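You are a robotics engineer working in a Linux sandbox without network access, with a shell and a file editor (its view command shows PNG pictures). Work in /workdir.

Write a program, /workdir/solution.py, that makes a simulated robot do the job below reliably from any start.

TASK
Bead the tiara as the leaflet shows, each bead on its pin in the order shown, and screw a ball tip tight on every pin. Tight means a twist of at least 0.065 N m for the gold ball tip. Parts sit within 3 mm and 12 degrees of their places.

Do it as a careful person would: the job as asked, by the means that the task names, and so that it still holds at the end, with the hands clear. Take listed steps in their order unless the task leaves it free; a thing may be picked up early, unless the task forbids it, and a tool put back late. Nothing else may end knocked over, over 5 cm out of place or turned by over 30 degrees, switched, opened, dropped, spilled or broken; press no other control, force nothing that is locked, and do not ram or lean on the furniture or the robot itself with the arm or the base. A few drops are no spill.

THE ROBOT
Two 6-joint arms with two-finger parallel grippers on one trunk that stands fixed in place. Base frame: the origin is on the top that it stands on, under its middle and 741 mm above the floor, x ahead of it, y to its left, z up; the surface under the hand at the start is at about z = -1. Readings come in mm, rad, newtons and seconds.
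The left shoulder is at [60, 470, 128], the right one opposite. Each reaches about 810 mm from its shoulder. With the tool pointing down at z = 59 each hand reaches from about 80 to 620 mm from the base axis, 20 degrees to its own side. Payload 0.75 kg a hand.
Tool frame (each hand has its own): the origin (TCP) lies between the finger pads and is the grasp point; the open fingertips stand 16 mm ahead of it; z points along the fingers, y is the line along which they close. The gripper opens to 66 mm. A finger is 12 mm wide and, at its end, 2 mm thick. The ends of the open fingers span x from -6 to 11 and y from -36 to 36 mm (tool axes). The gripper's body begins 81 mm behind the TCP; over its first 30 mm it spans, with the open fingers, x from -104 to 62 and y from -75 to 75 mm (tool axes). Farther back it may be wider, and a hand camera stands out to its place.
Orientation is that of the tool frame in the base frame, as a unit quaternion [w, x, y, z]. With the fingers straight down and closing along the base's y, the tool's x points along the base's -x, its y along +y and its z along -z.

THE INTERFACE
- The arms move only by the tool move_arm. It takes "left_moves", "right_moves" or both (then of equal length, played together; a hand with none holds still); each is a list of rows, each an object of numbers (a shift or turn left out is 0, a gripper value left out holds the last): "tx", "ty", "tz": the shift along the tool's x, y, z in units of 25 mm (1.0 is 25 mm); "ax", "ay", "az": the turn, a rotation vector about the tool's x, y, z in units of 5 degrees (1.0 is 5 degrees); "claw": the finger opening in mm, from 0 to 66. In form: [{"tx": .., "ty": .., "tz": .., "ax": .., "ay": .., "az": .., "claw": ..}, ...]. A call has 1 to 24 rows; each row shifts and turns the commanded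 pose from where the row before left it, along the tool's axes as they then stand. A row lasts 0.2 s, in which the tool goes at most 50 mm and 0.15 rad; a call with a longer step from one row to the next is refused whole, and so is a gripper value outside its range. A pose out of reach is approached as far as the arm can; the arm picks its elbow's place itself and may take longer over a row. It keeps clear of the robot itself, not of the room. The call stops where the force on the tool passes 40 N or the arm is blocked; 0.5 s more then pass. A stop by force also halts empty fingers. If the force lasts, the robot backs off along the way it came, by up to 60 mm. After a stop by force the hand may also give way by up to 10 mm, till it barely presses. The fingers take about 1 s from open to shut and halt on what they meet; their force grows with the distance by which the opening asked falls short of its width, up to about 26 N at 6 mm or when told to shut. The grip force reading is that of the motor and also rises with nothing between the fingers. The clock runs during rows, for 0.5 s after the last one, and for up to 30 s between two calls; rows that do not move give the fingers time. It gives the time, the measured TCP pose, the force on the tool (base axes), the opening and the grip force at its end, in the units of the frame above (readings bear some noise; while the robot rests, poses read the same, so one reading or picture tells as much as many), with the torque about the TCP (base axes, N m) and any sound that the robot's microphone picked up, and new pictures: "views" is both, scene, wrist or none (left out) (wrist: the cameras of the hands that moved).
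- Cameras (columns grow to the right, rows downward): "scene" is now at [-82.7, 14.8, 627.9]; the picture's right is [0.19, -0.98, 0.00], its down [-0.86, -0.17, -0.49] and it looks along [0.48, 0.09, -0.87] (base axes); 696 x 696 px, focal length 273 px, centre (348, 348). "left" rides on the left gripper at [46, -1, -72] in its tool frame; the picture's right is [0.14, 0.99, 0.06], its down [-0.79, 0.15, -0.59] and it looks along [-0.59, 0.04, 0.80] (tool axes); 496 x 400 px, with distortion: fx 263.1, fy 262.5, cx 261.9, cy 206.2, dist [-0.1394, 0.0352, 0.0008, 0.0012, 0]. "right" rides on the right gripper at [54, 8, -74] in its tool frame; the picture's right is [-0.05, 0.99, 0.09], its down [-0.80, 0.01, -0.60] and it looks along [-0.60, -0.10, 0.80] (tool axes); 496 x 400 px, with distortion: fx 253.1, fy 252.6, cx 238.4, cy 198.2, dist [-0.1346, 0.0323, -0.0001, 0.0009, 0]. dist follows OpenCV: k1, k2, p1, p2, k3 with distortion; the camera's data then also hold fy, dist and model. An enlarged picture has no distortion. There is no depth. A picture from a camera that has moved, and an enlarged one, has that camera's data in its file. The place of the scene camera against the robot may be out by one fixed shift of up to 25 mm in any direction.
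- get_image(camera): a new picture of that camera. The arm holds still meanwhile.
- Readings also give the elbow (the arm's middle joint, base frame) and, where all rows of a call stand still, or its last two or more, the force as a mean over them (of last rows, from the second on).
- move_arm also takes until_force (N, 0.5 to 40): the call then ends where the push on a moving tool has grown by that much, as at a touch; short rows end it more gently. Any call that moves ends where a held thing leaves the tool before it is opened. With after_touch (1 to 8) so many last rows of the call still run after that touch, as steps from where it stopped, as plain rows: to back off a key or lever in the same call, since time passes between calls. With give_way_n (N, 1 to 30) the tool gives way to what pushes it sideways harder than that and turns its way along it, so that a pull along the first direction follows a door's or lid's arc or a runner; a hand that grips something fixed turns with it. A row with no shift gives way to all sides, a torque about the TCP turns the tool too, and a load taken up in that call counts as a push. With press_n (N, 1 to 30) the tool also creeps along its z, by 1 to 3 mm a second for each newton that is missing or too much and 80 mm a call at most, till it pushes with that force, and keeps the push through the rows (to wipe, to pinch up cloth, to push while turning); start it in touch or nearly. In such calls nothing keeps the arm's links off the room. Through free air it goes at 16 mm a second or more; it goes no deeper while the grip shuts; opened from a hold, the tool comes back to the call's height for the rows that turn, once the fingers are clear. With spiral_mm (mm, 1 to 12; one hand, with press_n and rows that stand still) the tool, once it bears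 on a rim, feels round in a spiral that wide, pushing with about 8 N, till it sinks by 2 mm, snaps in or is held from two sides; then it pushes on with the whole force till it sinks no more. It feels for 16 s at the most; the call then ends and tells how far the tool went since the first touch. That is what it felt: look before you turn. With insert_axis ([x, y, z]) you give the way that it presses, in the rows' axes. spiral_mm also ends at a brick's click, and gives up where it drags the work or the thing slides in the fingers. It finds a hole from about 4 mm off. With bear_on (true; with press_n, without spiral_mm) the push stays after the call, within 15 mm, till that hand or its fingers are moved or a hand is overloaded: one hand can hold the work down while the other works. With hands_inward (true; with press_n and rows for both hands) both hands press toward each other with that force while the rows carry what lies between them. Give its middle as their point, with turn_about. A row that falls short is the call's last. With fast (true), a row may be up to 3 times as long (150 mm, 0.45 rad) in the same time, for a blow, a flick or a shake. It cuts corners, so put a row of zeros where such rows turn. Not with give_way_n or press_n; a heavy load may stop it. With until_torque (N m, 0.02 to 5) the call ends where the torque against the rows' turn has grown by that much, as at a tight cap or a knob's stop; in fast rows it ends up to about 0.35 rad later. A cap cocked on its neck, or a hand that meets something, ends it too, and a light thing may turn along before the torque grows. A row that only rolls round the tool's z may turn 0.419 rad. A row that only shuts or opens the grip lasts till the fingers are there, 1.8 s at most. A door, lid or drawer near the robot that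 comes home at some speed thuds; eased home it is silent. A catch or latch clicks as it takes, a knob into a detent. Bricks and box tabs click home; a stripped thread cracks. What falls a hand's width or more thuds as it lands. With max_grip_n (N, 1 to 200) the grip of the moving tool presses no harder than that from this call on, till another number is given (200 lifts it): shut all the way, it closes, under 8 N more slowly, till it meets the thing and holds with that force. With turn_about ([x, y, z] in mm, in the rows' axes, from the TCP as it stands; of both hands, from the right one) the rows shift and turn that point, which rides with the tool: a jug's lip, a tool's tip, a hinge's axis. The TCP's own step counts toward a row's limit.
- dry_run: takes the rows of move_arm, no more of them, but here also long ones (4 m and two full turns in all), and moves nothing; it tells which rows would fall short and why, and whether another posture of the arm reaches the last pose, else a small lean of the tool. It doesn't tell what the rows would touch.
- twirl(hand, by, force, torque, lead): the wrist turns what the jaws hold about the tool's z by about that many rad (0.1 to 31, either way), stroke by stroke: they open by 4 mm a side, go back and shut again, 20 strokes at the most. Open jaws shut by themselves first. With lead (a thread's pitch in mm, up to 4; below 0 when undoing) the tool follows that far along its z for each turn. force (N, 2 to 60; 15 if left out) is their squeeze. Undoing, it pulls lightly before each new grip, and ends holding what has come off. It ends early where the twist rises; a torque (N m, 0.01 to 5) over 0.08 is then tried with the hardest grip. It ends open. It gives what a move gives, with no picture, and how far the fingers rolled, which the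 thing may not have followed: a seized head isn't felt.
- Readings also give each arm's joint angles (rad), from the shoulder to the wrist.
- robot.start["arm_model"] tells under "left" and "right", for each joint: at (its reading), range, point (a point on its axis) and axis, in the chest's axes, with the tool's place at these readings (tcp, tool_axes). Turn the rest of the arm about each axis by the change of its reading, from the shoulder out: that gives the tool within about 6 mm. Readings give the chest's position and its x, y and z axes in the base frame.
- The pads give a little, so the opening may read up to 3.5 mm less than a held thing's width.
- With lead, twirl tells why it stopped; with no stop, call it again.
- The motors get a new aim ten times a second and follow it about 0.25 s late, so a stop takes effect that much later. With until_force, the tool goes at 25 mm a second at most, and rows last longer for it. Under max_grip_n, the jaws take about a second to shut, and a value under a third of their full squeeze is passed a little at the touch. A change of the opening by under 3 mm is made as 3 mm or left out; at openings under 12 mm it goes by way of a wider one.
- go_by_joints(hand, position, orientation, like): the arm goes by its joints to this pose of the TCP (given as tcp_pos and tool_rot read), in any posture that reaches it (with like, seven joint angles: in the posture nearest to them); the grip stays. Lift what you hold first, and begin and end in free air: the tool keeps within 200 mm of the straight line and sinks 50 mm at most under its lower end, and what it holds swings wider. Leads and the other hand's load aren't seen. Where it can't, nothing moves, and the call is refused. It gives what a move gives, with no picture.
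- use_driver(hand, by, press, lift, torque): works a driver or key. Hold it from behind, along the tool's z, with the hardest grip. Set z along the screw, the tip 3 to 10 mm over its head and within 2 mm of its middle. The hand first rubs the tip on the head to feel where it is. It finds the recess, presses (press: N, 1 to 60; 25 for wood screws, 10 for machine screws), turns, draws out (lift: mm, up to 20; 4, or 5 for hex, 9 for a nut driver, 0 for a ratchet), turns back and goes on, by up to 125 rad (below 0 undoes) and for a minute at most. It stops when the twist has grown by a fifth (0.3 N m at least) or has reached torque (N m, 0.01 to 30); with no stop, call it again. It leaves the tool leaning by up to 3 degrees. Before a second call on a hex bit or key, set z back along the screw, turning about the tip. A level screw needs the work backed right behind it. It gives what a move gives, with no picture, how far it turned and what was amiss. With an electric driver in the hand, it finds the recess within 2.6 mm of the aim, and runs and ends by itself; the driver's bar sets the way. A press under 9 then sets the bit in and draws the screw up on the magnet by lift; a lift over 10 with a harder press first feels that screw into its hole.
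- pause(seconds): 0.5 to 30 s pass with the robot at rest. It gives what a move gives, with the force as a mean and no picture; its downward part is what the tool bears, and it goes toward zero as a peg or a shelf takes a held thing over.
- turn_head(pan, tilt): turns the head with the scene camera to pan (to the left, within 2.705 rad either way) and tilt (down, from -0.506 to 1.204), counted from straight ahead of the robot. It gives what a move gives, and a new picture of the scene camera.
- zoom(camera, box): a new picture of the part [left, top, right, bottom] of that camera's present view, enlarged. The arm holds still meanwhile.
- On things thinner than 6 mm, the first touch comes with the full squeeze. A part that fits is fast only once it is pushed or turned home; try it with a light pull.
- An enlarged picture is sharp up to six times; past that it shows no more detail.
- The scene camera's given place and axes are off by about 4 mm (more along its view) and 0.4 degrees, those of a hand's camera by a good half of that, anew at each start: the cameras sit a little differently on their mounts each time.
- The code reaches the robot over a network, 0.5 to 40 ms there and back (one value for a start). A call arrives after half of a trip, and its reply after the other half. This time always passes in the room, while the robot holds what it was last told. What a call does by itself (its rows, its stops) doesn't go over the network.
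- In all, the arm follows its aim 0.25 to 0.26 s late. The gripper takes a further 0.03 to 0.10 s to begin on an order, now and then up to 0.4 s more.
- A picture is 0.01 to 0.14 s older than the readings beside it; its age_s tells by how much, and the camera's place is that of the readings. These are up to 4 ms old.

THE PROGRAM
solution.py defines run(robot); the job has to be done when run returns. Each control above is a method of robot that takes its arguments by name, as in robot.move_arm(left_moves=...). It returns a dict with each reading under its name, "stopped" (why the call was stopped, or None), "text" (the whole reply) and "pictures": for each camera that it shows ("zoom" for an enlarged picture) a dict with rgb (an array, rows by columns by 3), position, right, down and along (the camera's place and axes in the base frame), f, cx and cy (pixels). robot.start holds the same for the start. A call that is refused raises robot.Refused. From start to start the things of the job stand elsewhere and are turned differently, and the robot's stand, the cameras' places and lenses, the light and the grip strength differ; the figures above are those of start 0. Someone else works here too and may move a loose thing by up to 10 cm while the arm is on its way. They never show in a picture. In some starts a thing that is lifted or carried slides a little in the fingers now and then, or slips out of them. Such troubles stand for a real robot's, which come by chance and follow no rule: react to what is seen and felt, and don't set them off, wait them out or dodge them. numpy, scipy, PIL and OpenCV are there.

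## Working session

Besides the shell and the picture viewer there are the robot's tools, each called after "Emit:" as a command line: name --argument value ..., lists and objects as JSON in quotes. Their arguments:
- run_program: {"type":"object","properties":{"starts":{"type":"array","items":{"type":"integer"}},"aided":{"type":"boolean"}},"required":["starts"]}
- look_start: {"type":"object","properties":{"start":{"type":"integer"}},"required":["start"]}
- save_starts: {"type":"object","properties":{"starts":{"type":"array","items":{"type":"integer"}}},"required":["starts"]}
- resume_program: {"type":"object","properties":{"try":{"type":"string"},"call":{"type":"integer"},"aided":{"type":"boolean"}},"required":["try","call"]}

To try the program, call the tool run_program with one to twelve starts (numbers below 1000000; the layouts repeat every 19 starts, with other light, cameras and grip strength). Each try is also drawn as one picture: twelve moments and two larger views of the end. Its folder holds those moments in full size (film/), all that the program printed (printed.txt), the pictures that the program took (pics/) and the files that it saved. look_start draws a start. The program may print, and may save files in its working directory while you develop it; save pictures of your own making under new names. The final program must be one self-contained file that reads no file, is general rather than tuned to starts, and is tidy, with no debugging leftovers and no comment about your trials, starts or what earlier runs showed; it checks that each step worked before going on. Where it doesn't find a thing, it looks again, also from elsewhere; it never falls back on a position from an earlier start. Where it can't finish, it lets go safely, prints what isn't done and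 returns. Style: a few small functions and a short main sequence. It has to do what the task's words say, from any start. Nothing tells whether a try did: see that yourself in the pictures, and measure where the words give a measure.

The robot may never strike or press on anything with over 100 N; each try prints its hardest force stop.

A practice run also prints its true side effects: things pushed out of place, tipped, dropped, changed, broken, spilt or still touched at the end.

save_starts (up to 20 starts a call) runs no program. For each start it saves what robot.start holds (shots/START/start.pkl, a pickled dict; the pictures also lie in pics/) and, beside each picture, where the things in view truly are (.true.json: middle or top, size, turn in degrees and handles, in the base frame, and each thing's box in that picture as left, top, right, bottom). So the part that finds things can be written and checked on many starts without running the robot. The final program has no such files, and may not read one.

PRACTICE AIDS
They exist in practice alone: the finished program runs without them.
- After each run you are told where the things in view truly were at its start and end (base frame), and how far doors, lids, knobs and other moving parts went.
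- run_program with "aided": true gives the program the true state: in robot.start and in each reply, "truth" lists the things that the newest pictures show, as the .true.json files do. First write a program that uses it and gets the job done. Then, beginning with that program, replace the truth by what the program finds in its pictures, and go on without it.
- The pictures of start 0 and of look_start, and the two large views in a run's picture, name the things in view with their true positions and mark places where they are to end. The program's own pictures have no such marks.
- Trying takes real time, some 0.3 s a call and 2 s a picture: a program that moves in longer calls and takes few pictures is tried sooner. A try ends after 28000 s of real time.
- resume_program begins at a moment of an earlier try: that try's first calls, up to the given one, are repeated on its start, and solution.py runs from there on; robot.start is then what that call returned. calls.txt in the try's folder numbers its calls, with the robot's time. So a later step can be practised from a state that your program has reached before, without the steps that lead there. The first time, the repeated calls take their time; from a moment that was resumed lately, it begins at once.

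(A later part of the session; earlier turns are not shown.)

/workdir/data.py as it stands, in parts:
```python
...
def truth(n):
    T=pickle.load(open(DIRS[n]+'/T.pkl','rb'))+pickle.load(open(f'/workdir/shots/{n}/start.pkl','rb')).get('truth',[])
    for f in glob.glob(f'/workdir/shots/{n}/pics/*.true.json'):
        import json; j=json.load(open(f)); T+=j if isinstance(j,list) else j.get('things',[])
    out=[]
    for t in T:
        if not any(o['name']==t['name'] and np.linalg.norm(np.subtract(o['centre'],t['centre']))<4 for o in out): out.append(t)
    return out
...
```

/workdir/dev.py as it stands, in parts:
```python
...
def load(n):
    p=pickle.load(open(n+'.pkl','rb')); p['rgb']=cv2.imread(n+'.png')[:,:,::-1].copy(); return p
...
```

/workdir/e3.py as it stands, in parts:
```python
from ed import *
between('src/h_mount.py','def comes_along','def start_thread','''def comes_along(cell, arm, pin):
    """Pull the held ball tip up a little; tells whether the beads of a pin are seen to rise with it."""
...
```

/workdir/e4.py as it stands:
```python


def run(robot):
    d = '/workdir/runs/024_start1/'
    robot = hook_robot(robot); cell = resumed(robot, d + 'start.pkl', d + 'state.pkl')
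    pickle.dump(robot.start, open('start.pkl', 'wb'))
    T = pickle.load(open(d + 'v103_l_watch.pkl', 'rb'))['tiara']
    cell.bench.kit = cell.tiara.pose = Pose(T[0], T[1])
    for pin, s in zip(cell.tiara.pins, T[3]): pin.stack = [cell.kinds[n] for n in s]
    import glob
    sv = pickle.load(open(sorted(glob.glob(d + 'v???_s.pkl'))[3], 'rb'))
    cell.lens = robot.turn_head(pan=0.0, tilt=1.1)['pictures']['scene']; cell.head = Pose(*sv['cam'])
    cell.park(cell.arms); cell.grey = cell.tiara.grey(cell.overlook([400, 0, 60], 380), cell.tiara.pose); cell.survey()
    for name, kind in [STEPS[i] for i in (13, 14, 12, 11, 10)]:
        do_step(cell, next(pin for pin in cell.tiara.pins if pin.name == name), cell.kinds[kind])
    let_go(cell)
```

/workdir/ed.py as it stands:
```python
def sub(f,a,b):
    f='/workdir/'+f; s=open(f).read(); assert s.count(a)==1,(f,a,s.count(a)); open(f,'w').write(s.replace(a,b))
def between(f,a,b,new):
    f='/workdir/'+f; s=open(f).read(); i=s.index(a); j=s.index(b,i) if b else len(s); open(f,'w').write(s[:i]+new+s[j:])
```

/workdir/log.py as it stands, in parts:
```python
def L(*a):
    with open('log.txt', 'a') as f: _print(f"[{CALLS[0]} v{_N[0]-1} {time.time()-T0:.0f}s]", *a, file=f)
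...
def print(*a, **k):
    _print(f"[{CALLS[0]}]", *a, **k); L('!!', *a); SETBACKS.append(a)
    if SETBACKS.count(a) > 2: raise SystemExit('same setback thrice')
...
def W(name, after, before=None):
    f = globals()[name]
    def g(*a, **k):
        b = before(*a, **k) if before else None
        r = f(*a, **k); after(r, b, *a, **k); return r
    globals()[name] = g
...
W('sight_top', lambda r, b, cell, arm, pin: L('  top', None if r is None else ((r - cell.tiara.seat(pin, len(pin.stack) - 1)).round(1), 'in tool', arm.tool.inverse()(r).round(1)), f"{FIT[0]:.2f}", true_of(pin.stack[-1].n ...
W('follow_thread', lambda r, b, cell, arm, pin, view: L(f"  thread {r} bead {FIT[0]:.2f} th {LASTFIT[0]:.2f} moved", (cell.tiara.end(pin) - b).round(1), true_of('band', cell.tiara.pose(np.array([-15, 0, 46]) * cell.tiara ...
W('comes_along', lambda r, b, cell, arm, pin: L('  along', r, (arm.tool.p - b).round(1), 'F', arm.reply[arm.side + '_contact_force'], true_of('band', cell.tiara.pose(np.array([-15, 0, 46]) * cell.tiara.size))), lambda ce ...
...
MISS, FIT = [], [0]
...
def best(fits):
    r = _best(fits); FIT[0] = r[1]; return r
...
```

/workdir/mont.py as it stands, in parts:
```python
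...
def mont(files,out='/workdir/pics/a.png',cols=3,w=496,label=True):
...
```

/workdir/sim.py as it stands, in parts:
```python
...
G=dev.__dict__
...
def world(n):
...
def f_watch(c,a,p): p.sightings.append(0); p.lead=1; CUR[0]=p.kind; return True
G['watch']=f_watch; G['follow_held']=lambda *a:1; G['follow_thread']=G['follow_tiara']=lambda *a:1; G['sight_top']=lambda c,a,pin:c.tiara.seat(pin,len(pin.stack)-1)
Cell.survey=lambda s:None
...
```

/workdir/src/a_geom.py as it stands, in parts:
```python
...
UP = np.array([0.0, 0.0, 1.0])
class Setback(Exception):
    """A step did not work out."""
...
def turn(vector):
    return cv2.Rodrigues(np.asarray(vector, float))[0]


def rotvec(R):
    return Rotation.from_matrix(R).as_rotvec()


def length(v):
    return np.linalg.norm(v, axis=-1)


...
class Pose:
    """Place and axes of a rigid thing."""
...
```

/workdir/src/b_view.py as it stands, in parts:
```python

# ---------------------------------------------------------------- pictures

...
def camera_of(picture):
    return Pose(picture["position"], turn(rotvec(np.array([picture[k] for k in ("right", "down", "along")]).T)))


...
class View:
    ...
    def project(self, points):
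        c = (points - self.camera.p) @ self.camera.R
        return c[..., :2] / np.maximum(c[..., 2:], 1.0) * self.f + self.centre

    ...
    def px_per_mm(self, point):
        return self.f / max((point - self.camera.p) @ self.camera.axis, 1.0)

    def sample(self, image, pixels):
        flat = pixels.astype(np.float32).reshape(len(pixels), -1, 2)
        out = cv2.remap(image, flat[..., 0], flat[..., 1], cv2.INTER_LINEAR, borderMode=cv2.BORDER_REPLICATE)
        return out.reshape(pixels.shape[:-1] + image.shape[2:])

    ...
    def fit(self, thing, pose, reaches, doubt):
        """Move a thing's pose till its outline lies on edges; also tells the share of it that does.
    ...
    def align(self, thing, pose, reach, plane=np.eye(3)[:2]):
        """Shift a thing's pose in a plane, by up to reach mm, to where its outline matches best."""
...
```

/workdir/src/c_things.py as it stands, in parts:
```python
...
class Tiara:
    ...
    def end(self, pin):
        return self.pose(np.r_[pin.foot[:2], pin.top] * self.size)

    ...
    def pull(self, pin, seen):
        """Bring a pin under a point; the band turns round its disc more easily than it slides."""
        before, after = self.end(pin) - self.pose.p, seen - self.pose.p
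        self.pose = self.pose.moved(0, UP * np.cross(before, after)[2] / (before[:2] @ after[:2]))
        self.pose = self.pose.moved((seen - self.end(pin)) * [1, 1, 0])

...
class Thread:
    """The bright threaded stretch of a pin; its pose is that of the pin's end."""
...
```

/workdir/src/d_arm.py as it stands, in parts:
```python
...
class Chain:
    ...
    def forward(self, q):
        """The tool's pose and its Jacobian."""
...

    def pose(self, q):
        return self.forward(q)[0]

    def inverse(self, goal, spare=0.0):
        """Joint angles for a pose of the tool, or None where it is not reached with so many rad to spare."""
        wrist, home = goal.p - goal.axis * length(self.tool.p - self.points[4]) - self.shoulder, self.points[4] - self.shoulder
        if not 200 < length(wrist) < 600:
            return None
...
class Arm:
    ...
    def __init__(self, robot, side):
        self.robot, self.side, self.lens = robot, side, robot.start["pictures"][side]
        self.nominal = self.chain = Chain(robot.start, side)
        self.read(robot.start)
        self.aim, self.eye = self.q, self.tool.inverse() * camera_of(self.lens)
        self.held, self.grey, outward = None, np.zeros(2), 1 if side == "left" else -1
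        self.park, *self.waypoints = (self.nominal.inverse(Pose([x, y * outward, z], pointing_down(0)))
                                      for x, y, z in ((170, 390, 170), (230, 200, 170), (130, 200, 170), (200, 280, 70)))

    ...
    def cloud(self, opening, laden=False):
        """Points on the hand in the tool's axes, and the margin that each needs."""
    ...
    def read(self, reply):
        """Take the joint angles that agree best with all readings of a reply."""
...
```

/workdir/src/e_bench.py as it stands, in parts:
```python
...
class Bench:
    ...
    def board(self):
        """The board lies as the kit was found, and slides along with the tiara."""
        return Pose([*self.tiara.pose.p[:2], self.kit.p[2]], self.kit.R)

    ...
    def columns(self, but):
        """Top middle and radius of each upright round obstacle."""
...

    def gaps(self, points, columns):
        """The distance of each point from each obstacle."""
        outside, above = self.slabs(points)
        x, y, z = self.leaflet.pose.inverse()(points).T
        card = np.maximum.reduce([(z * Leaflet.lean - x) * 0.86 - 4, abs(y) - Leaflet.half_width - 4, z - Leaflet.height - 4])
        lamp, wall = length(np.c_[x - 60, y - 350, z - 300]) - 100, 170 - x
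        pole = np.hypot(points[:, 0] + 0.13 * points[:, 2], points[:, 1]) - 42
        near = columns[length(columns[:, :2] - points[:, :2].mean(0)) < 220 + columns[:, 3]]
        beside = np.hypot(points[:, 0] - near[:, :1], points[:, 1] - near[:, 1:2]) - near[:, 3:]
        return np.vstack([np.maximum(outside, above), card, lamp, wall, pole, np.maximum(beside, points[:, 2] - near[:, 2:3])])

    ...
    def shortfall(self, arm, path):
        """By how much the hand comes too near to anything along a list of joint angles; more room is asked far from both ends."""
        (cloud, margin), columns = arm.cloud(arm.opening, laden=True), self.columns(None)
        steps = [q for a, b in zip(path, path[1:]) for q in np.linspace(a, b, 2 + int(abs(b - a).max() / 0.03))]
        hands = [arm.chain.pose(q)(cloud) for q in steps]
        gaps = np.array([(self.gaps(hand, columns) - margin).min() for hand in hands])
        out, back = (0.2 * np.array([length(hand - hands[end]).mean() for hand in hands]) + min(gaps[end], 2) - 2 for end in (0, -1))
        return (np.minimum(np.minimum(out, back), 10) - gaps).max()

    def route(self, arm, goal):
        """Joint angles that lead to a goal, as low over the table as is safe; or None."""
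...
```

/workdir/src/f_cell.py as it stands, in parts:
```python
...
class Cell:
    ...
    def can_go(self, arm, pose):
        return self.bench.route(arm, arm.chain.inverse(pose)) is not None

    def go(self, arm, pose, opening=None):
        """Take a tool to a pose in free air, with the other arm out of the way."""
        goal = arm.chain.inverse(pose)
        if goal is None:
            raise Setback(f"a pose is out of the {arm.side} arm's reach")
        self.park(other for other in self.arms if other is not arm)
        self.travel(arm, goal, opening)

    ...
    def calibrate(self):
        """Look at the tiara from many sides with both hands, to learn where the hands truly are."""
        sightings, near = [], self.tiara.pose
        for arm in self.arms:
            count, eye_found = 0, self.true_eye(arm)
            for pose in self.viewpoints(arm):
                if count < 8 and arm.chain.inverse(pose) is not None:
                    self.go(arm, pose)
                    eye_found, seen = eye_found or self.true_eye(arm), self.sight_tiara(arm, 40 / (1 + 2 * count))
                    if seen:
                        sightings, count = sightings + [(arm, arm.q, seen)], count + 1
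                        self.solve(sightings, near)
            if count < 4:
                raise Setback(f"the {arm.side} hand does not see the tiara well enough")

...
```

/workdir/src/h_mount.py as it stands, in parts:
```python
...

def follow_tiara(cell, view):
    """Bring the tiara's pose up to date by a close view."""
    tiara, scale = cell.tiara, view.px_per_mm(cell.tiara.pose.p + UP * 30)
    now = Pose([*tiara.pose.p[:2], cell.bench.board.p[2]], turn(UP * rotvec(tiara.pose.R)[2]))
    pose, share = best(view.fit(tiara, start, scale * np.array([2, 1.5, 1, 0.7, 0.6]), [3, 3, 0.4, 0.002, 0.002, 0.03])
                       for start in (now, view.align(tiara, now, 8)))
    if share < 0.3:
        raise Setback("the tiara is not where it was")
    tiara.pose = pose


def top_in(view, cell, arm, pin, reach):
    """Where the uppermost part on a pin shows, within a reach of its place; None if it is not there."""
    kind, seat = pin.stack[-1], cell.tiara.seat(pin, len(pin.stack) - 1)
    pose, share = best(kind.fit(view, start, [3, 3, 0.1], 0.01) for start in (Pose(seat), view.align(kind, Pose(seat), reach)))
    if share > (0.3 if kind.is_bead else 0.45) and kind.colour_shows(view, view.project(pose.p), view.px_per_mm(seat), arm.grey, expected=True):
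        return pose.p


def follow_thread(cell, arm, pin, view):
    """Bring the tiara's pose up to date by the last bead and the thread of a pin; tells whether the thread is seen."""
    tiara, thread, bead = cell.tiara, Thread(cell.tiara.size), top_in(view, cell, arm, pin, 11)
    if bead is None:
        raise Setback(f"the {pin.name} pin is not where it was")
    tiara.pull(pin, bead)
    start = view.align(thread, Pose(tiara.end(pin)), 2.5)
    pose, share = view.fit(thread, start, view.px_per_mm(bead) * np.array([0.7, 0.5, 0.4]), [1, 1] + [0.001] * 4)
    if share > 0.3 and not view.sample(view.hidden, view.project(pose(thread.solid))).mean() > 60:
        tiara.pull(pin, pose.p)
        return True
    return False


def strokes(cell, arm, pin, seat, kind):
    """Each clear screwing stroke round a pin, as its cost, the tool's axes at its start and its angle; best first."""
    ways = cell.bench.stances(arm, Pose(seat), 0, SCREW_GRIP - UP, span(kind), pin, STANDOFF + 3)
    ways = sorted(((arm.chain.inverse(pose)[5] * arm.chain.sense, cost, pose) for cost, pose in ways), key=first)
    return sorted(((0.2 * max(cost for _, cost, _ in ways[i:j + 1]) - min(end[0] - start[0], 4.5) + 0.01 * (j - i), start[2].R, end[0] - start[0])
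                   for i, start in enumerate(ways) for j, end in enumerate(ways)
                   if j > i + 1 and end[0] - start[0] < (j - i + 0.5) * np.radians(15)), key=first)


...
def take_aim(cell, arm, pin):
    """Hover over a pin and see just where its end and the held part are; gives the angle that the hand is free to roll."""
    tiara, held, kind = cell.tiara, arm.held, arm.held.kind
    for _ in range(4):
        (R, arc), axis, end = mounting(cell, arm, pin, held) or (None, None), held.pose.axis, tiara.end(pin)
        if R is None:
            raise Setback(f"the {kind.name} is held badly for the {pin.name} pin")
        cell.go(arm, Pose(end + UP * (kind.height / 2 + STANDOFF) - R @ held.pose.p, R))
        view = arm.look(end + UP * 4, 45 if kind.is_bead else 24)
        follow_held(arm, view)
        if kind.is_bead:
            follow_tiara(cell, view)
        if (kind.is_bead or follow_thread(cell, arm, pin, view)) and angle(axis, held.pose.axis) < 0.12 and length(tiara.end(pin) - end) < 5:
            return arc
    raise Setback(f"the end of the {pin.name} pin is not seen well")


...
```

View /workdir/pics/a.png

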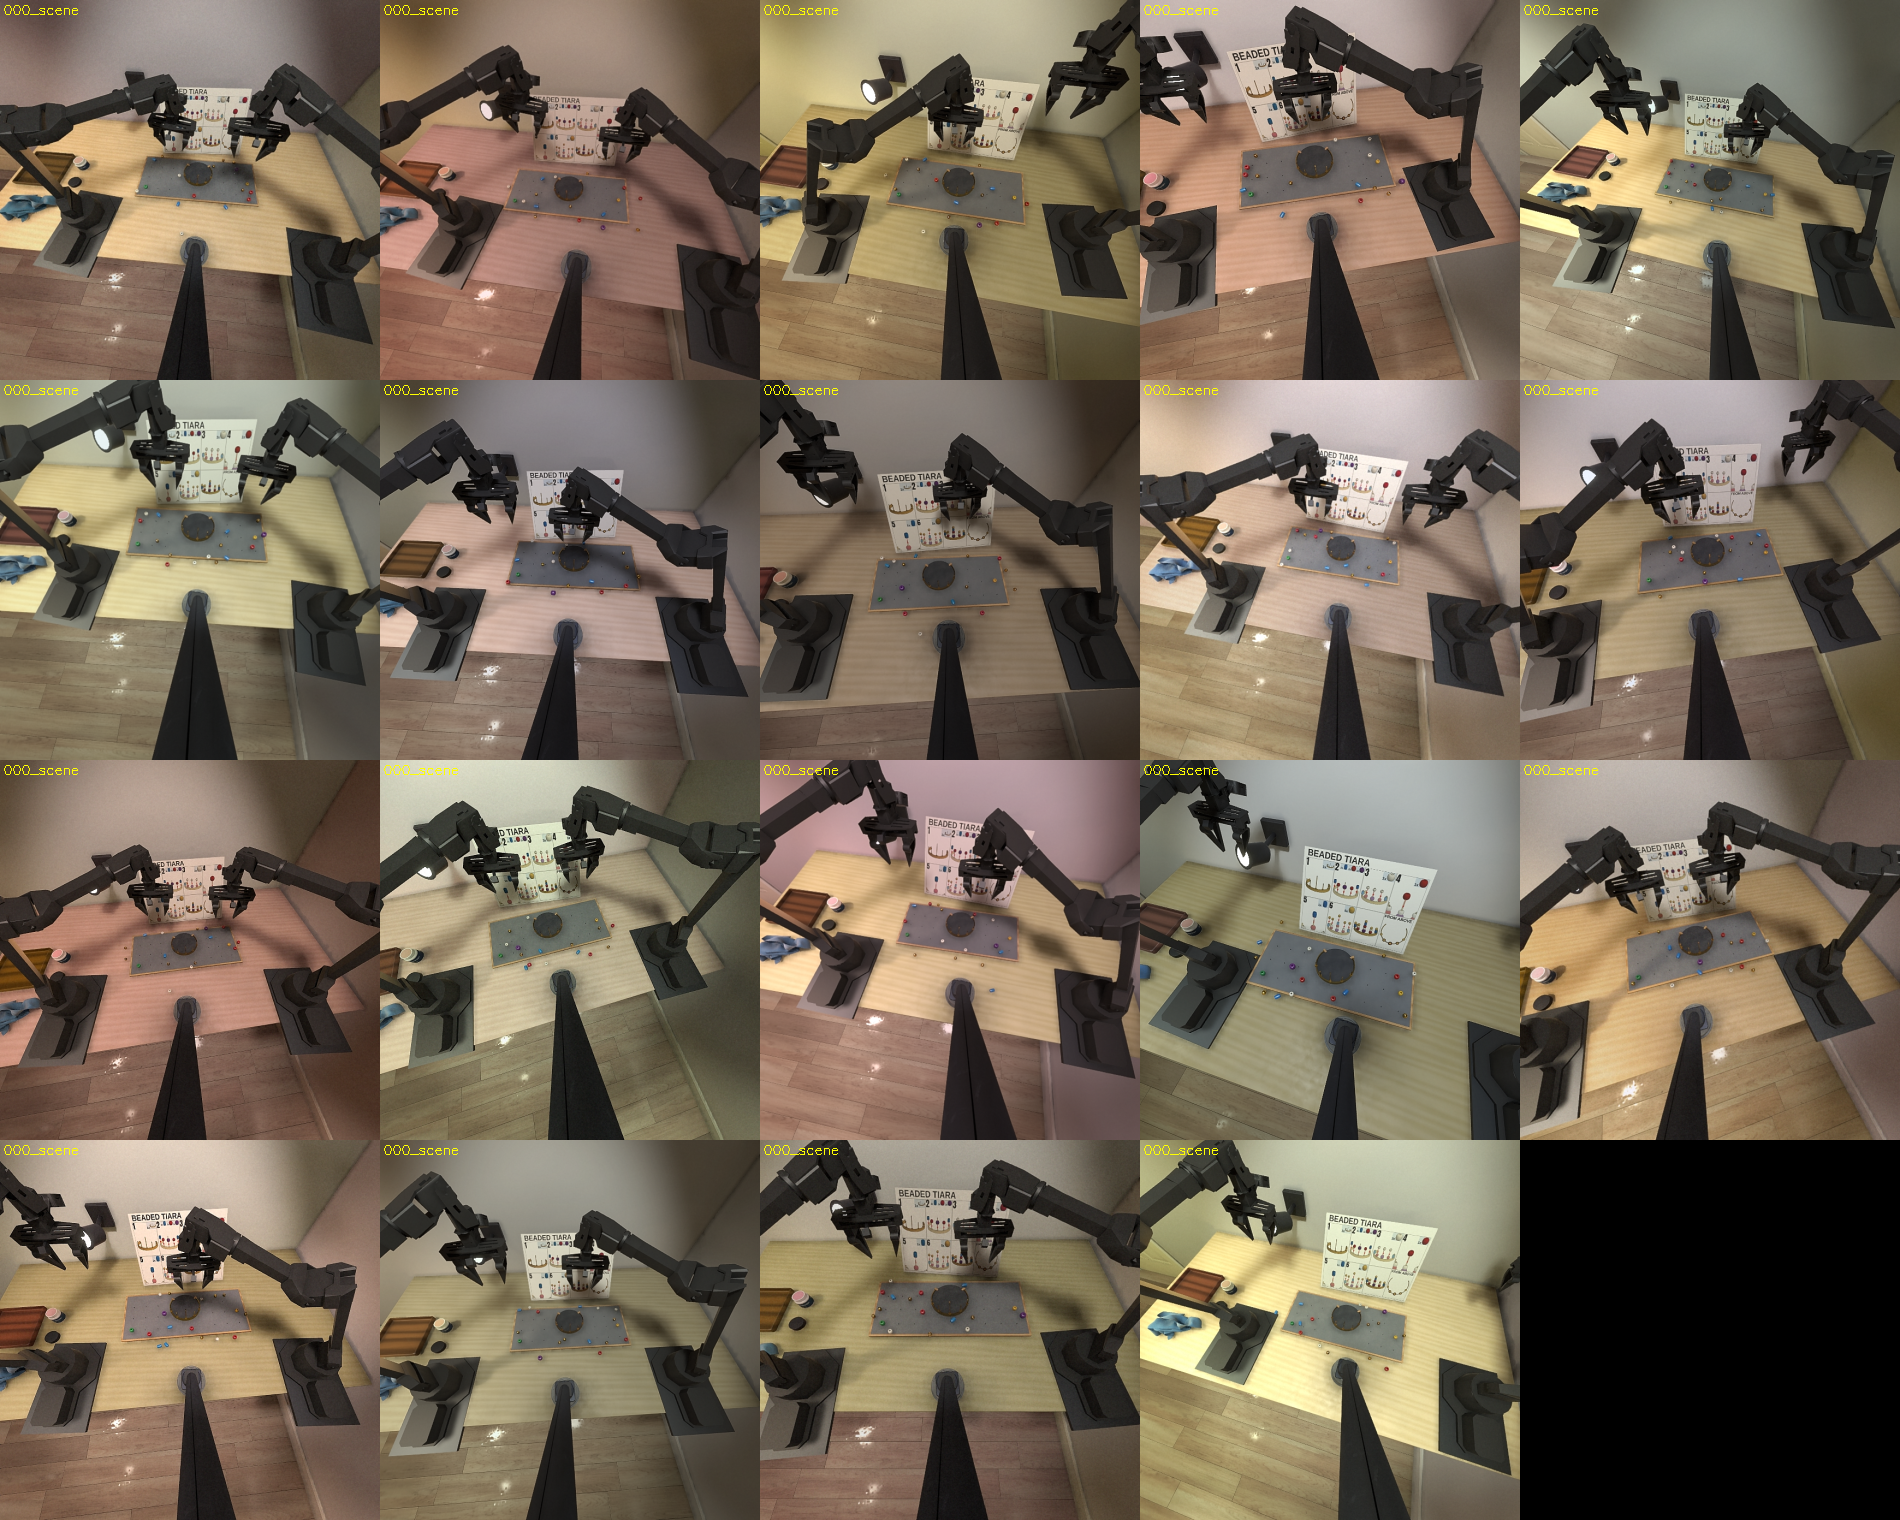

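```bash
cd /workdir && cat > t1.py <<'E'
from data import *
ims=[]
for n in (0,1,5,7,10,11,12,13,15,18,9,4):
    s=pickle.load(open(f'shots/{n}/start.pkl','rb')); tp,tR,lp,lR=pickle.load(open(f'pics/w{n}.pkl','rb'))
    xs,ys=np.arange(750,-250,-2.),np.arange(-300,-860,-2.)
    P=np.stack([*np.meshgrid(xs,ys,indexing='ij'),np.full((len(xs),len(ys)),tp[2]-11.5)],-1)
    out=np.zeros(P.shape,np.uint8)
    for cam in (('right','scene') if n in(13,18,1) else ('scene',)):
        p=s['pictures'][cam]; C=camera_of(p); c=(P-C.p)@C.R; u=c[...,:2]/c[...,2:]; r=(u**2).sum(-1,keepdims=True); k=p.get('dist',(0,0))
        u=(u*(1+k[0]*r+k[1]*r*r)*p['f']+[p['cx'],p['cy']]).astype(np.float32)
        im=cv2.remap(p['rgb'][:,:,::-1],u[...,0],u[...,1],cv2.INTER_LINEAR); m=(im.sum(-1)>0)&(c[...,2]>0); out[m]=im[m]
    out=(255*(out/255.)**.6).astype(np.uint8)
    for y in (-550,-600,-650,-700,-750): cv2.line(out,((-300-y)//2,0),((-300-y)//2,500),(0,255,0) if y==-600 else (255,0,0),1)
    cv2.putText(out,f'{n} y{tp[1]:.0f} {np.degrees(rotvec(tR)[2]):.0f}',(3,20),0,.6,(0,255,255),2); ims.append(out)
mont(ims,cols=6,w=280)
E
python3 t1.py
```

```text
(no output)
```

View /workdir/pics/a.png

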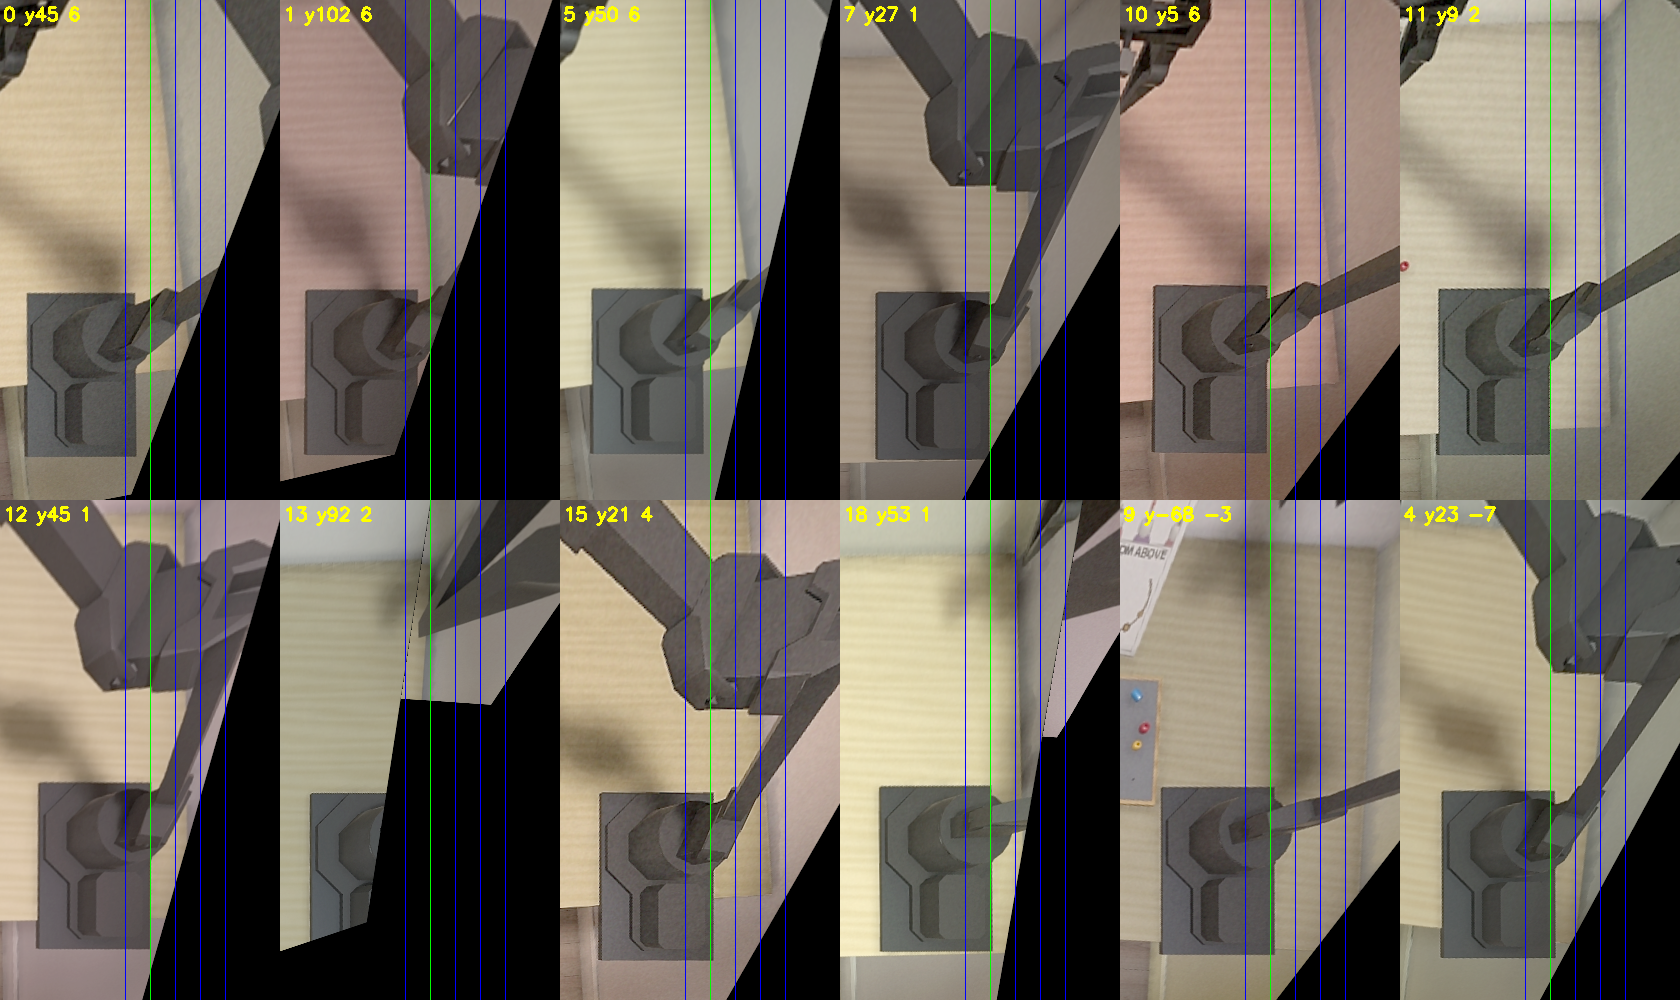

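```bash
cd /workdir && cat pv.py lg.sh res.sh ed.py; ./lg.sh 28.7 310 370; python3 pv.py 28.7 84
```

```text
from rd import rd
import sys,glob,cv2,numpy as np
from mont import mont
run=rd(sys.argv[1])
ims=[]
for n in sys.argv[2:]:
    f=glob.glob(f'{run}/v{int(n):03d}_*.png')[0]; im=cv2.imread(f)
    im=(255*(im/255.)**0.7).astype(np.uint8); im=cv2.resize(im,(372,300)) if im.shape[0]!=im.shape[1] else cv2.resize(im,(300,300))
    im=cv2.copyMakeBorder(im,0,0,0,372-im.shape[1],cv2.BORDER_CONSTANT)
    cv2.putText(im,f.split('/')[-1][:-4],(3,14),0,0.5,(0,255,255),1); ims.append(im)
while len(ims)%4: ims.append(ims[0]*0)
cv2.imwrite('/workdir/pics/a.png',np.vstack([np.hstack(ims[i:i+4]) for i in range(0,len(ims),4)]))
#!/bin/bash
# lg.sh run[_startN] firstcall lastcall [exclude-regex]
awk -v a=$2 -v b=$3 '{n=substr($1,2)+0; if(n>=a&&n<=b)print}' $(python3 /workdir/rd.py $1)/log.txt | grep -Ev "${4:-^$}" | sed -E 's/array//g; s/ +/ /g; s/\[ /[/g; s/ \]/]/g; s/\.0\b//g; s/ [0-9]+s\]/]/' | cut -c1-${W:-150}
#!/bin/bash
# res.sh run call [nsteps]: build a solution that goes on from a step's beginning
d=$(python3 /workdir/rd.py $1)
cat > /workdir/e4.py <<X


def run(robot):
    f = '$d/step$2.pkl'; s = pickle.load(open(f, 'rb')); CALLS[0] = $2
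    robot = hook_robot(robot); cell = resumed(robot, '$d/start.pkl', f); pickle.dump(robot.start, open('start.pkl', 'wb')); pickle.dump(s, open('state.pkl', 'wb'))
    cell.bench.kit, cell.head, cell.lens, cell.grey = Pose(*s['kit']), Pose(*s['head']), s['lens'], s['grey']
    for pin, st in zip(cell.tiara.pins, s['stacks']): pin.stack = [cell.kinds[n] for n in st]
    for a, aim in zip(cell.arms, s['aims']): a.aim = aim
    cell.bench.loose = [Part(cell.kinds[n], p) for n, p in s['loose']]
    for name, kind in STEPS[STEPS.index(s['step']):][:${3:-99}]:
        do_step(cell, next(pin for pin in cell.tiara.pins if pin.name == name), cell.kinds[kind])
    let_go(cell); L('END')
X
/workdir/b.sh dbg.py log.py e4.py
def sub(f,a,b):
    f='/workdir/'+f; s=open(f).read(); assert s.count(a)==1,(f,a,s.count(a)); open(f,'w').write(s.replace(a,b))
def between(f,a,b,new):
    f='/workdir/'+f; s=open(f).read(); i=s.index(a); j=s.index(b,i) if b else len(s); open(f,'w').write(s[:i]+new+s[j:])
[311 v79] take True (([4.2, 0. , 11.8]), 10.9, 30.7)
[314 v80] held 0.39 [4.2 0. 11.8] moved [0. 0. 0.] lean 73 az 167 true[4.9 1.6 0.2] tilt 90 yaw -75
[318 v80] set down [230.4 39.8 18.3] lean 73 az 168
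[320 v81] learn blue 0.92 [231.3 40.7 19.5] lean 91 az 15 lead 0.50 true[3.7 0.3 -0.5] tilt 90 yaw -75
[322 v82] learn blue 0.82 [231.2 39.8 18.4] lean 88 az 16 lead 0.81 true[3.8 1.2 0.6] tilt 90 yaw -75
[322 v82] plan left tilt -40 phi 48 open 22 direct 
[325 v83] learn blue 0.78 [231.2 39.9 18.4] lean 89 az 16 lead 1.44 true[3.8 1.1 0.6] tilt 90 yaw -75
[329 v83] take True (([4.4, 0. , 12.5]), 10.9, 30.9)
[331 v84] held 0.89 [3.9 0. 12.6] moved [-0.5 0. 0.1] lean 2 az 163 true[3.4 1.7 1.1] tilt 179 yaw 98
[331 v84] !! blue bead for the centre pin: the tiara is not where it was
[333 v85] held 1.00 [4. 0.1 12.4] moved [0.1 0.1 -0.2] lean 9 az -138 true[3.2 0.9 1.2] tilt 173 yaw 158
[337 v85] set down [230.3 38.4 19.9] lean 9 az -141
[345 v92] survey [('yell', 200, -189, 7), ('blue', 234, 39, 17), ('ball', 286, 179, 6), ('ball', 252, -247, -4), ('ball', 177, -76, 6), ('ball', 165, 
[347 v93] top None 0.24 None
[349 v94] top None 0.19 None
[351 v95] learn blue 0.71 [230.6 39.7 22.5] lean 0 az 0 lead 0.47 true[3.4 0.3 -0.5] tilt 180 yaw 158
[353 v96] learn blue 0.75 [230.4 38.9 21.5] lean 0 az 0 lead 1.21 true[3.6 1.1 0.5] tilt 180 yaw 158
[353 v96] plan left tilt 0 phi 0 open 22 direct 
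[355 v97] learn blue 0.80 [230.3 39. 21.6] lean 0 az 0 lead 2.08 true[3.7 1. 0.4] tilt 180 yaw 158
[359 v97] take True (([3. , 0. , 8.6]), 11.2, 30.4)
[361 v98] held 0.83 [2.9 0. 8.6] moved [-0.1 0. -0.1] lean 0 az 160 true[3.9 2. -0.3] tilt 180 yaw -127
[361 v98] tiara 0.55 moved [-0.3 -0.3 0.] -0.1 true[2.8 0.7 0.4] tilt 0 yaw -89
[366 v98] enter 0 misses [-0.4 -0.1 0.2] [-0.1 -0.4 0.3] [-0.3 0.7 0.8] F [-0.3, -0.5, 0.5]
[368 v98] slide True [-0.5 0.4 1.1] [-0.3 0.5 -0.2] F [0, -0.1, 1.3]
[370 v99] top (([-0.3, -0.2, 0.]), 'in tool', ([2.2, 0.2, 8.9])) 0.60 true[3.2 1.3 1.] tilt 180 yaw -127
```

View /workdir/pics/a.png

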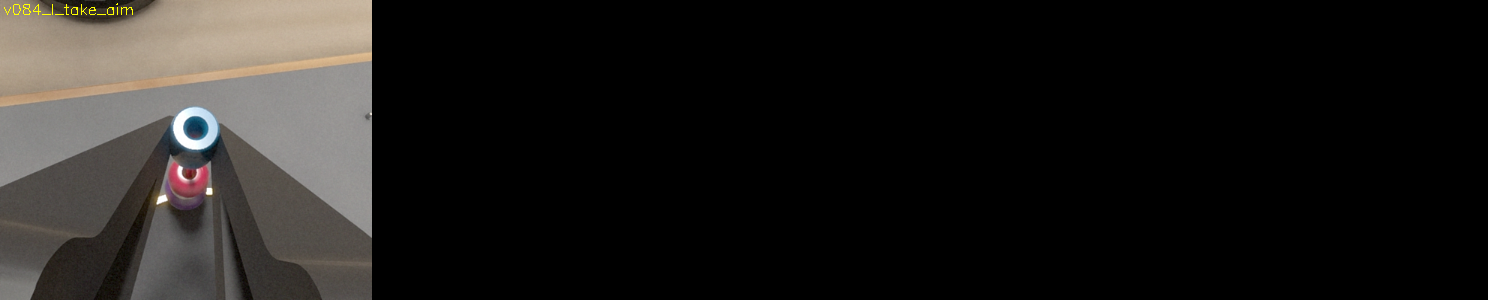

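```bash
cd /workdir && cp -r src old/src6 && python3 - <<'E'
from ed import *
sub('src/d_arm.py','''    def pose(self, q):
        return self.forward(q)[0]
''','''    def pose(self, q):
        return self.forward(q)[0]

    def elbow(self, q):
        swing, lean = (turn(axis * change) for axis, change in zip(self.axes[:2], q - self.at))
        return self.shoulder + swing @ lean @ (self.points[2] - self.shoulder)
''')
sub('src/d_arm.py','((170, 390, 170), ','((192, 445, 170), ')
sub('src/e_bench.py','''        lamp, wall = length(np.c_[x - 60, y - 350, z - 300]) - 100, 170 - x
''','''        lamp, wall = length(np.c_[x - 60, y - 350, z - 300]) - 100, np.minimum(170 - x, self.side_wall(points))
''')
sub('src/e_bench.py','''    def gaps(self, points, columns):''','''    def side_wall(self, points):
        """The distance of points from the wall at the table's right end."""
        return self.kit.inverse()(points)[..., 1] + 675

    def gaps(self, points, columns):''')
sub('src/e_bench.py','''        return (np.minimum(np.minimum(out, back), 10) - gaps).max()
''','''        elbow = self.side_wall(np.array([arm.chain.elbow(q) for q in steps]))
        return max((np.minimum(np.minimum(out, back), 10) - gaps).max(), min(elbow[0], 90) - elbow.min())
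''')
sub('src/e_bench.py','"""By how much the hand comes','"""By how much hand or elbow come')
sub('src/f_cell.py','''        return self.bench.route(arm, arm.chain.inverse(pose)) is not None
''','''        goal = arm.chain.inverse(pose)
        return goal is not None and self.bench.route(arm, goal) is not None
''')
sub('src/f_cell.py','if count < 8 and arm.chain.inverse(pose) is not None:','if count < 8 and self.can_go(arm, pose):')
between('src/h_mount.py','def follow_tiara','def top_in','''def follow_tiara(cell, view):
    """Bring the tiara's pose up to date by a close view; tells whether enough of it is seen."""
    tiara, scale = cell.tiara, view.px_per_mm(cell.tiara.pose.p + UP * 30)
    now = Pose([*tiara.pose.p[:2], cell.bench.board.p[2]], turn(UP * rotvec(tiara.pose.R)[2]))
    pose, share = best(view.fit(tiara, start, scale * np.array([2, 1.5, 1, 0.7, 0.6]), [3, 3, 0.4, 0.002, 0.002, 0.03])
                       for start in (now, view.align(tiara, now, 8)))
    if share > 0.3:
        tiara.pose = pose
    return share > 0.3


''')
between('src/h_mount.py','def follow_thread','def strokes','''def follow_bead(cell, arm, pin, view):
    """Bring the tiara's pose up to date by the last bead on a pin."""
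    bead = top_in(view, cell, arm, pin, 11) if pin.stack else None
    if bead is None:
        raise Setback(f"the {pin.name} pin is not where it was")
    cell.tiara.pull(pin, bead)


def follow_thread(cell, pin, view):
    """Bring the tiara's pose up to date by the thread of a pin; tells whether that is seen."""
    tiara, thread = cell.tiara, Thread(cell.tiara.size)
    start = view.align(thread, Pose(tiara.end(pin)), 2.5)
    pose, share = view.fit(thread, start, view.px_per_mm(start.p) * np.array([0.7, 0.5, 0.4]), [1, 1] + [0.001] * 4)
    seen = share > 0.3 and view.sample(view.hidden, view.project(pose(thread.solid))).mean() <= 60
    if seen:
        tiara.pull(pin, pose.p)
    return seen


''')
sub('src/h_mount.py','''        if kind.is_bead:
            follow_tiara(cell, view)
        if (kind.is_bead or follow_thread(cell, arm, pin, view))''','''        if not (kind.is_bead and follow_tiara(cell, view)):
            follow_bead(cell, arm, pin, view)
        if (kind.is_bead or follow_thread(cell, pin, view))''')
sub('log.py','''W('follow_thread', lambda r, b, cell, arm, pin, view: L(f"  thread {r} bead {FIT[0]:.2f} th''','''W('follow_bead', lambda r, b, cell, arm, pin, view: L(f"  bead {FIT[0]:.2f} moved", (cell.tiara.end(pin) - b).round(1)), lambda cell, arm, pin, view: cell.tiara.end(pin))
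W('follow_thread', lambda r, b, cell, pin, view: L(f"  thread {r} th''')
sub('log.py',"* cell.tiara.size))), lambda cell, arm, pin, view: cell.tiara.end(pin))","* cell.tiara.size))), lambda cell, pin, view: cell.tiara.end(pin))")
sub('sim.py',"G['follow_thread']=G['follow_tiara']","G['follow_bead']=G['follow_thread']=G['follow_tiara']")
E
cat > t1.py <<'E'
from sim import *
for n in range(19):
    c=world(n); o=[]
    for a in c.arms:
        a.read(c.robot.start); qs=np.linspace(a.q,a.park,30); (cl,m)=a.cloud(66)
        g=np.array([(c.bench.gaps(a.chain.pose(q)(cl),c.bench.columns(None))).min(1)[4:8] for q in qs])
        o+=[g[0].round(),g.min(0).round(),g[-1].round()]
    print(n,*o,round(c.bench.side_wall(np.array([a.chain.elbow(q) for q in qs])).min()), [round(c.bench.side_wall(a.chain.elbow(q))) for q in a.waypoints], (a.chain.elbow(a.q)-c.robot.start['right_elbow']).round())
print(a.park)
E
python3 t1.py & (python3 sim.py 13 1 | cut -c1-1500); wait
```

```text
0 [199. 142. 227. 275.] [191.  18. 210. 275.] [236. 107. 302. 376.] [303. 381. 320. 206.] [297. 381. 128. 206.] [370. 727. 128. 376.] 167 [215, 182, 184] [-0.  0. -0.]
1 [195.  99. 185. 341.] [195.  35. 185. 341.] [239.  93. 300. 376.] [192. 372. 220. 267.] [192. 372.  65. 267.] [349. 781.  65. 376.] 110 [152, 119, 121] [-0.  0. -0.]
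2 [166. 163. 190. 211.] [156. -12. 156. 211.] [265. 155. 336. 376.] [164. 414. 130. 347.] [161. 414. 130. 347.] [177. 608. 160. 376.] 149 [222, 185, 186] [-0.  0.  0.]
3 [157. -33. 158. 339.] [157. -33. 158. 339.] [243.  97. 274. 376.] [169. 208. 192. 207.] [151. 208. 150. 207.] [235. 632. 171. 376.] 170 [238, 201, 202] [ 0. -0.  0.]
4 [311. 132. 296. 343.] [311. 128. 296. 343.] [340. 212. 420. 376.] [192. 314. 219. 270.] [186. 314. 112. 270.] [276. 727. 112. 376.] 100 [173, 136, 136] [-0.  0. -0.]
5 [199. 130. 213. 279.] [184.   3. 194. 279.] [219.  79. 275. 376.] [219. 370. 251. 266.] [219. 370. 122. 266.] [374. 730. 122. 376.] 168 [211, 177, 179] [ 0. -0. -0.]
6 [256.  84. 247. 282.] [238.  48. 241. 282.] [253. 129. 315. 376.] [219. 239. 250. 211.] [204. 239. 164. 211.] [304. 667. 164. 376.] 178 [236, 200, 201] [ 0. -0.  0.]
7 [140.  -7. 104. 345.] [140. -35. 104. 345.] [206.  34. 220. 376.] [ 82. 229.  92. 275.] [ 82. 229.  78. 275.] [220. 653. 128. 376.] 148 [202, 167, 168] [-0. -0.  0.]
8 [195. 156. 222. 274.] [195.  64. 222. 274.] [304. 170. 380. 376.] [212. 455. 222. 269.] [205. 455. 120. 269.] [258. 728. 120. 376.] 130 [192, 156, 157] [-1.  0.  0.]
9 [219. 151. 237. 209.] [207.  29. 203. 209.] [310. 215. 385. 376.] [ 72. 473.  58. 498.] [ 72. 473.  58. 376.] [217. 591. 216. 376.] 221 [283, 247, 248] [-0. -0.  0.]
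10 [177. 125. 202. 272.] [174.  -0. 187. 272.] [254. 129. 315. 376.] [217. 365. 248. 266.] [217. 365. 161. 266.] [322. 676. 161. 376.] 201 [248, 214, 216] [ 1. -0.  0.]
11 [151. 133. 172. 269.] [151.  11. 170. 269.] [264. 127. 333. 376.] [139. 360. 158. 269.] [138. 360. 147. 269.] [237. 695. 147. 376.] 171 [224, 189, 191] [0. 0. 0.]
12 [199.  57. 195. 342.] [199.  36. 195. 342.] [273. 132. 341. 376.] [195. 288. 223. 205.] [166. 288. 110. 205.] [257. 722. 110. 376.] 130 [185, 150, 151] [ 1. -0. -0.]
13 [118. -75.  36. 490.] [118. -75.  36. 376.] [150. -12. 196. 376.] [255. 720.  26. 521.] [225. 702.  26. 376.] [234. 714.  63. 376.] 97 [142, 107, 109] [-1.  0.  0.]
14 [171.  88. 195. 272.] [171.   2. 186. 272.] [299. 198. 370. 376.] [193. 290. 206. 273.] [191. 290. 199. 273.] [252. 610. 222. 376.] 241 [297, 262, 263] [-0.  0. -0.]
15 [241.  49. 234. 381.] [241.  49. 234. 376.] [272. 141. 340. 376.] [244. 291. 280. 217.] [232. 291. 143. 217.] [335. 715. 143. 376.] 178 [226, 192, 193] [ 0. -0.  0.]
16 [256.  85. 244. 280.] [249.  57. 242. 280.] [279. 166. 351. 376.] [167. 251. 191. 271.] [166. 251. 178. 271.] [267. 644. 187. 376.] 203 [259, 224, 225] [ 0. -0.  0.]
17 [247. 121. 253. 283.] [247.  87. 253. 283.] [352. 234. 435. 376.] [173. 313. 197. 272.] [165. 313. 175. 272.] [222. 663. 175. 376.] 171 [240, 203, 204] [-0. -0. -0.]
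18 [146. -42. 120. 420.] [146. -42. 120. 376.] [198.  46. 239. 376.] [190. 660.  74. 522.] [178. 647.  74. 376.] [232. 667. 101. 376.] 126 [176, 140, 142] [-0.  0.  0.]
[ 0.19 -0.77  2.39  0.    1.52  0.19]
Still running in the background as job /tmp/bash_jobs.1000/f92c7f41a7b4 (pid 3041).
```

```bash
cd /workdir && cat /tmp/bash_jobs.1000/f92c7f41a7b4/stdout | tail -5 | cut -c1-1500; ps aux | grep -E "sim.py|t1.py" | head; uptime
```

```text
15 [241.  49. 234. 381.] [241.  49. 234. 376.] [272. 141. 340. 376.] [244. 291. 280. 217.] [232. 291. 143. 217.] [335. 715. 143. 376.] 178 [226, 192, 193] [ 0. -0.  0.]
16 [256.  85. 244. 280.] [249.  57. 242. 280.] [279. 166. 351. 376.] [167. 251. 191. 271.] [166. 251. 178. 271.] [267. 644. 187. 376.] 203 [259, 224, 225] [ 0. -0.  0.]
17 [247. 121. 253. 283.] [247.  87. 253. 283.] [352. 234. 435. 376.] [173. 313. 197. 272.] [165. 313. 175. 272.] [222. 663. 175. 376.] 171 [240, 203, 204] [-0. -0. -0.]
18 [146. -42. 120. 420.] [146. -42. 120. 376.] [198.  46. 239. 376.] [190. 660.  74. 522.] [178. 647.  74. 376.] [232. 667. 101. 376.] 126 [176, 140, 142] [-0.  0.  0.]
[ 0.19 -0.77  2.39  0.    1.52  0.19]
agent     3076  0.0  0.0   4328  2620 ?        S    10:23   0:00 grep -E sim.py|t1.py
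 10:23:45 up  3:18,  0 users,  load average: 1.00, 0.90, 0.55
```

```bash
cd /workdir && kill -INT 3048; sleep 2; tail -30 /tmp/bash_jobs.1000/f92c7f41a7b4/stderr | cut -c1-200; tail -5 /tmp/bash_jobs.1000/f92c7f41a7b4/stdout | cut -c1-1500
```

```text
                 ~~~~~~~~~~^^^^^^^^^^^^^^^^^^
  File "/workdir/src/h_mount.py", line 86, in fetch
    part = locate(cell, kind, cell.tiara.pose(pin.foot * [1, 8, 0]))
  File "/workdir/src/g_pick.py", line 94, in locate
    if inspect(cell, part):
       ~~~~~~~^^^^^^^^^^^^
  File "/workdir/src/g_pick.py", line 70, in inspect
    for arm in circle(cell, part.pose.p, part, 5):
               ~~~~~~^^^^^^^^^^^^^^^^^^^^^^^^^^^^
  File "/workdir/src/g_pick.py", line 61, in circle
    if cell.can_go(arm, pose):
       ~~~~~~~~~~~^^^^^^^^^^^
  File "/workdir/src/f_cell.py", line 30, in can_go
    return goal is not None and self.bench.route(arm, goal) is not None
                                ~~~~~~~~~~~~~~~~^^^^^^^^^^^
  File "/workdir/sim.py", line 57, in f_route
    p=_sf(s,arm,goal)
  File "/workdir/src/e_bench.py", line 115, in route
    tried.append((self.shortfall(arm, [arm.q] + path), path))
                  ~~~~~~~~~~~~~~^^^^^^^^^^^^^^^^^^^^^
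  File "/workdir/src/e_bench.py", line 105, in shortfall
    gaps = np.array([(self.gaps(hand, columns) - margin).min() for hand in hands])
                      ~~~~~~~~~^^^^^^^^^^^^^^^
  File "/workdir/src/e_bench.py", line 71, in gaps
    outside, above = self.slabs(points)
                     ~~~~~~~~~~^^^^^^^^
  File "/workdir/src/e_bench.py", line 31, in slabs
    return np.array(outside) * self.tiara.size, np.array([z + 11.5, z, z - 12, z - 15]) * self.tiara.size
                                                ~~~~~~~~^^^^^^^^^^^^^^^^^^^^^^^^^^^^^^^
KeyboardInterrupt
16 [256.  85. 244. 280.] [249.  57. 242. 280.] [279. 166. 351. 376.] [167. 251. 191. 271.] [166. 251. 178. 271.] [267. 644. 187. 376.] 203 [259, 224, 225] [ 0. -0.  0.]
17 [247. 121. 253. 283.] [247.  87. 253. 283.] [352. 234. 435. 376.] [173. 313. 197. 272.] [165. 313. 175. 272.] [222. 663. 175. 376.] 171 [240, 203, 204] [-0. -0. -0.]
18 [146. -42. 120. 420.] [146. -42. 120. 376.] [198.  46. 239. 376.] [190. 660.  74. 522.] [178. 647.  74. 376.] [232. 667. 101. 376.] 126 [176, 140, 142] [-0.  0.  0.]
[ 0.19 -0.77  2.39  0.    1.52  0.19]
== layout 13 [213.51  91.53   3.  ] 0.98 17 25
```

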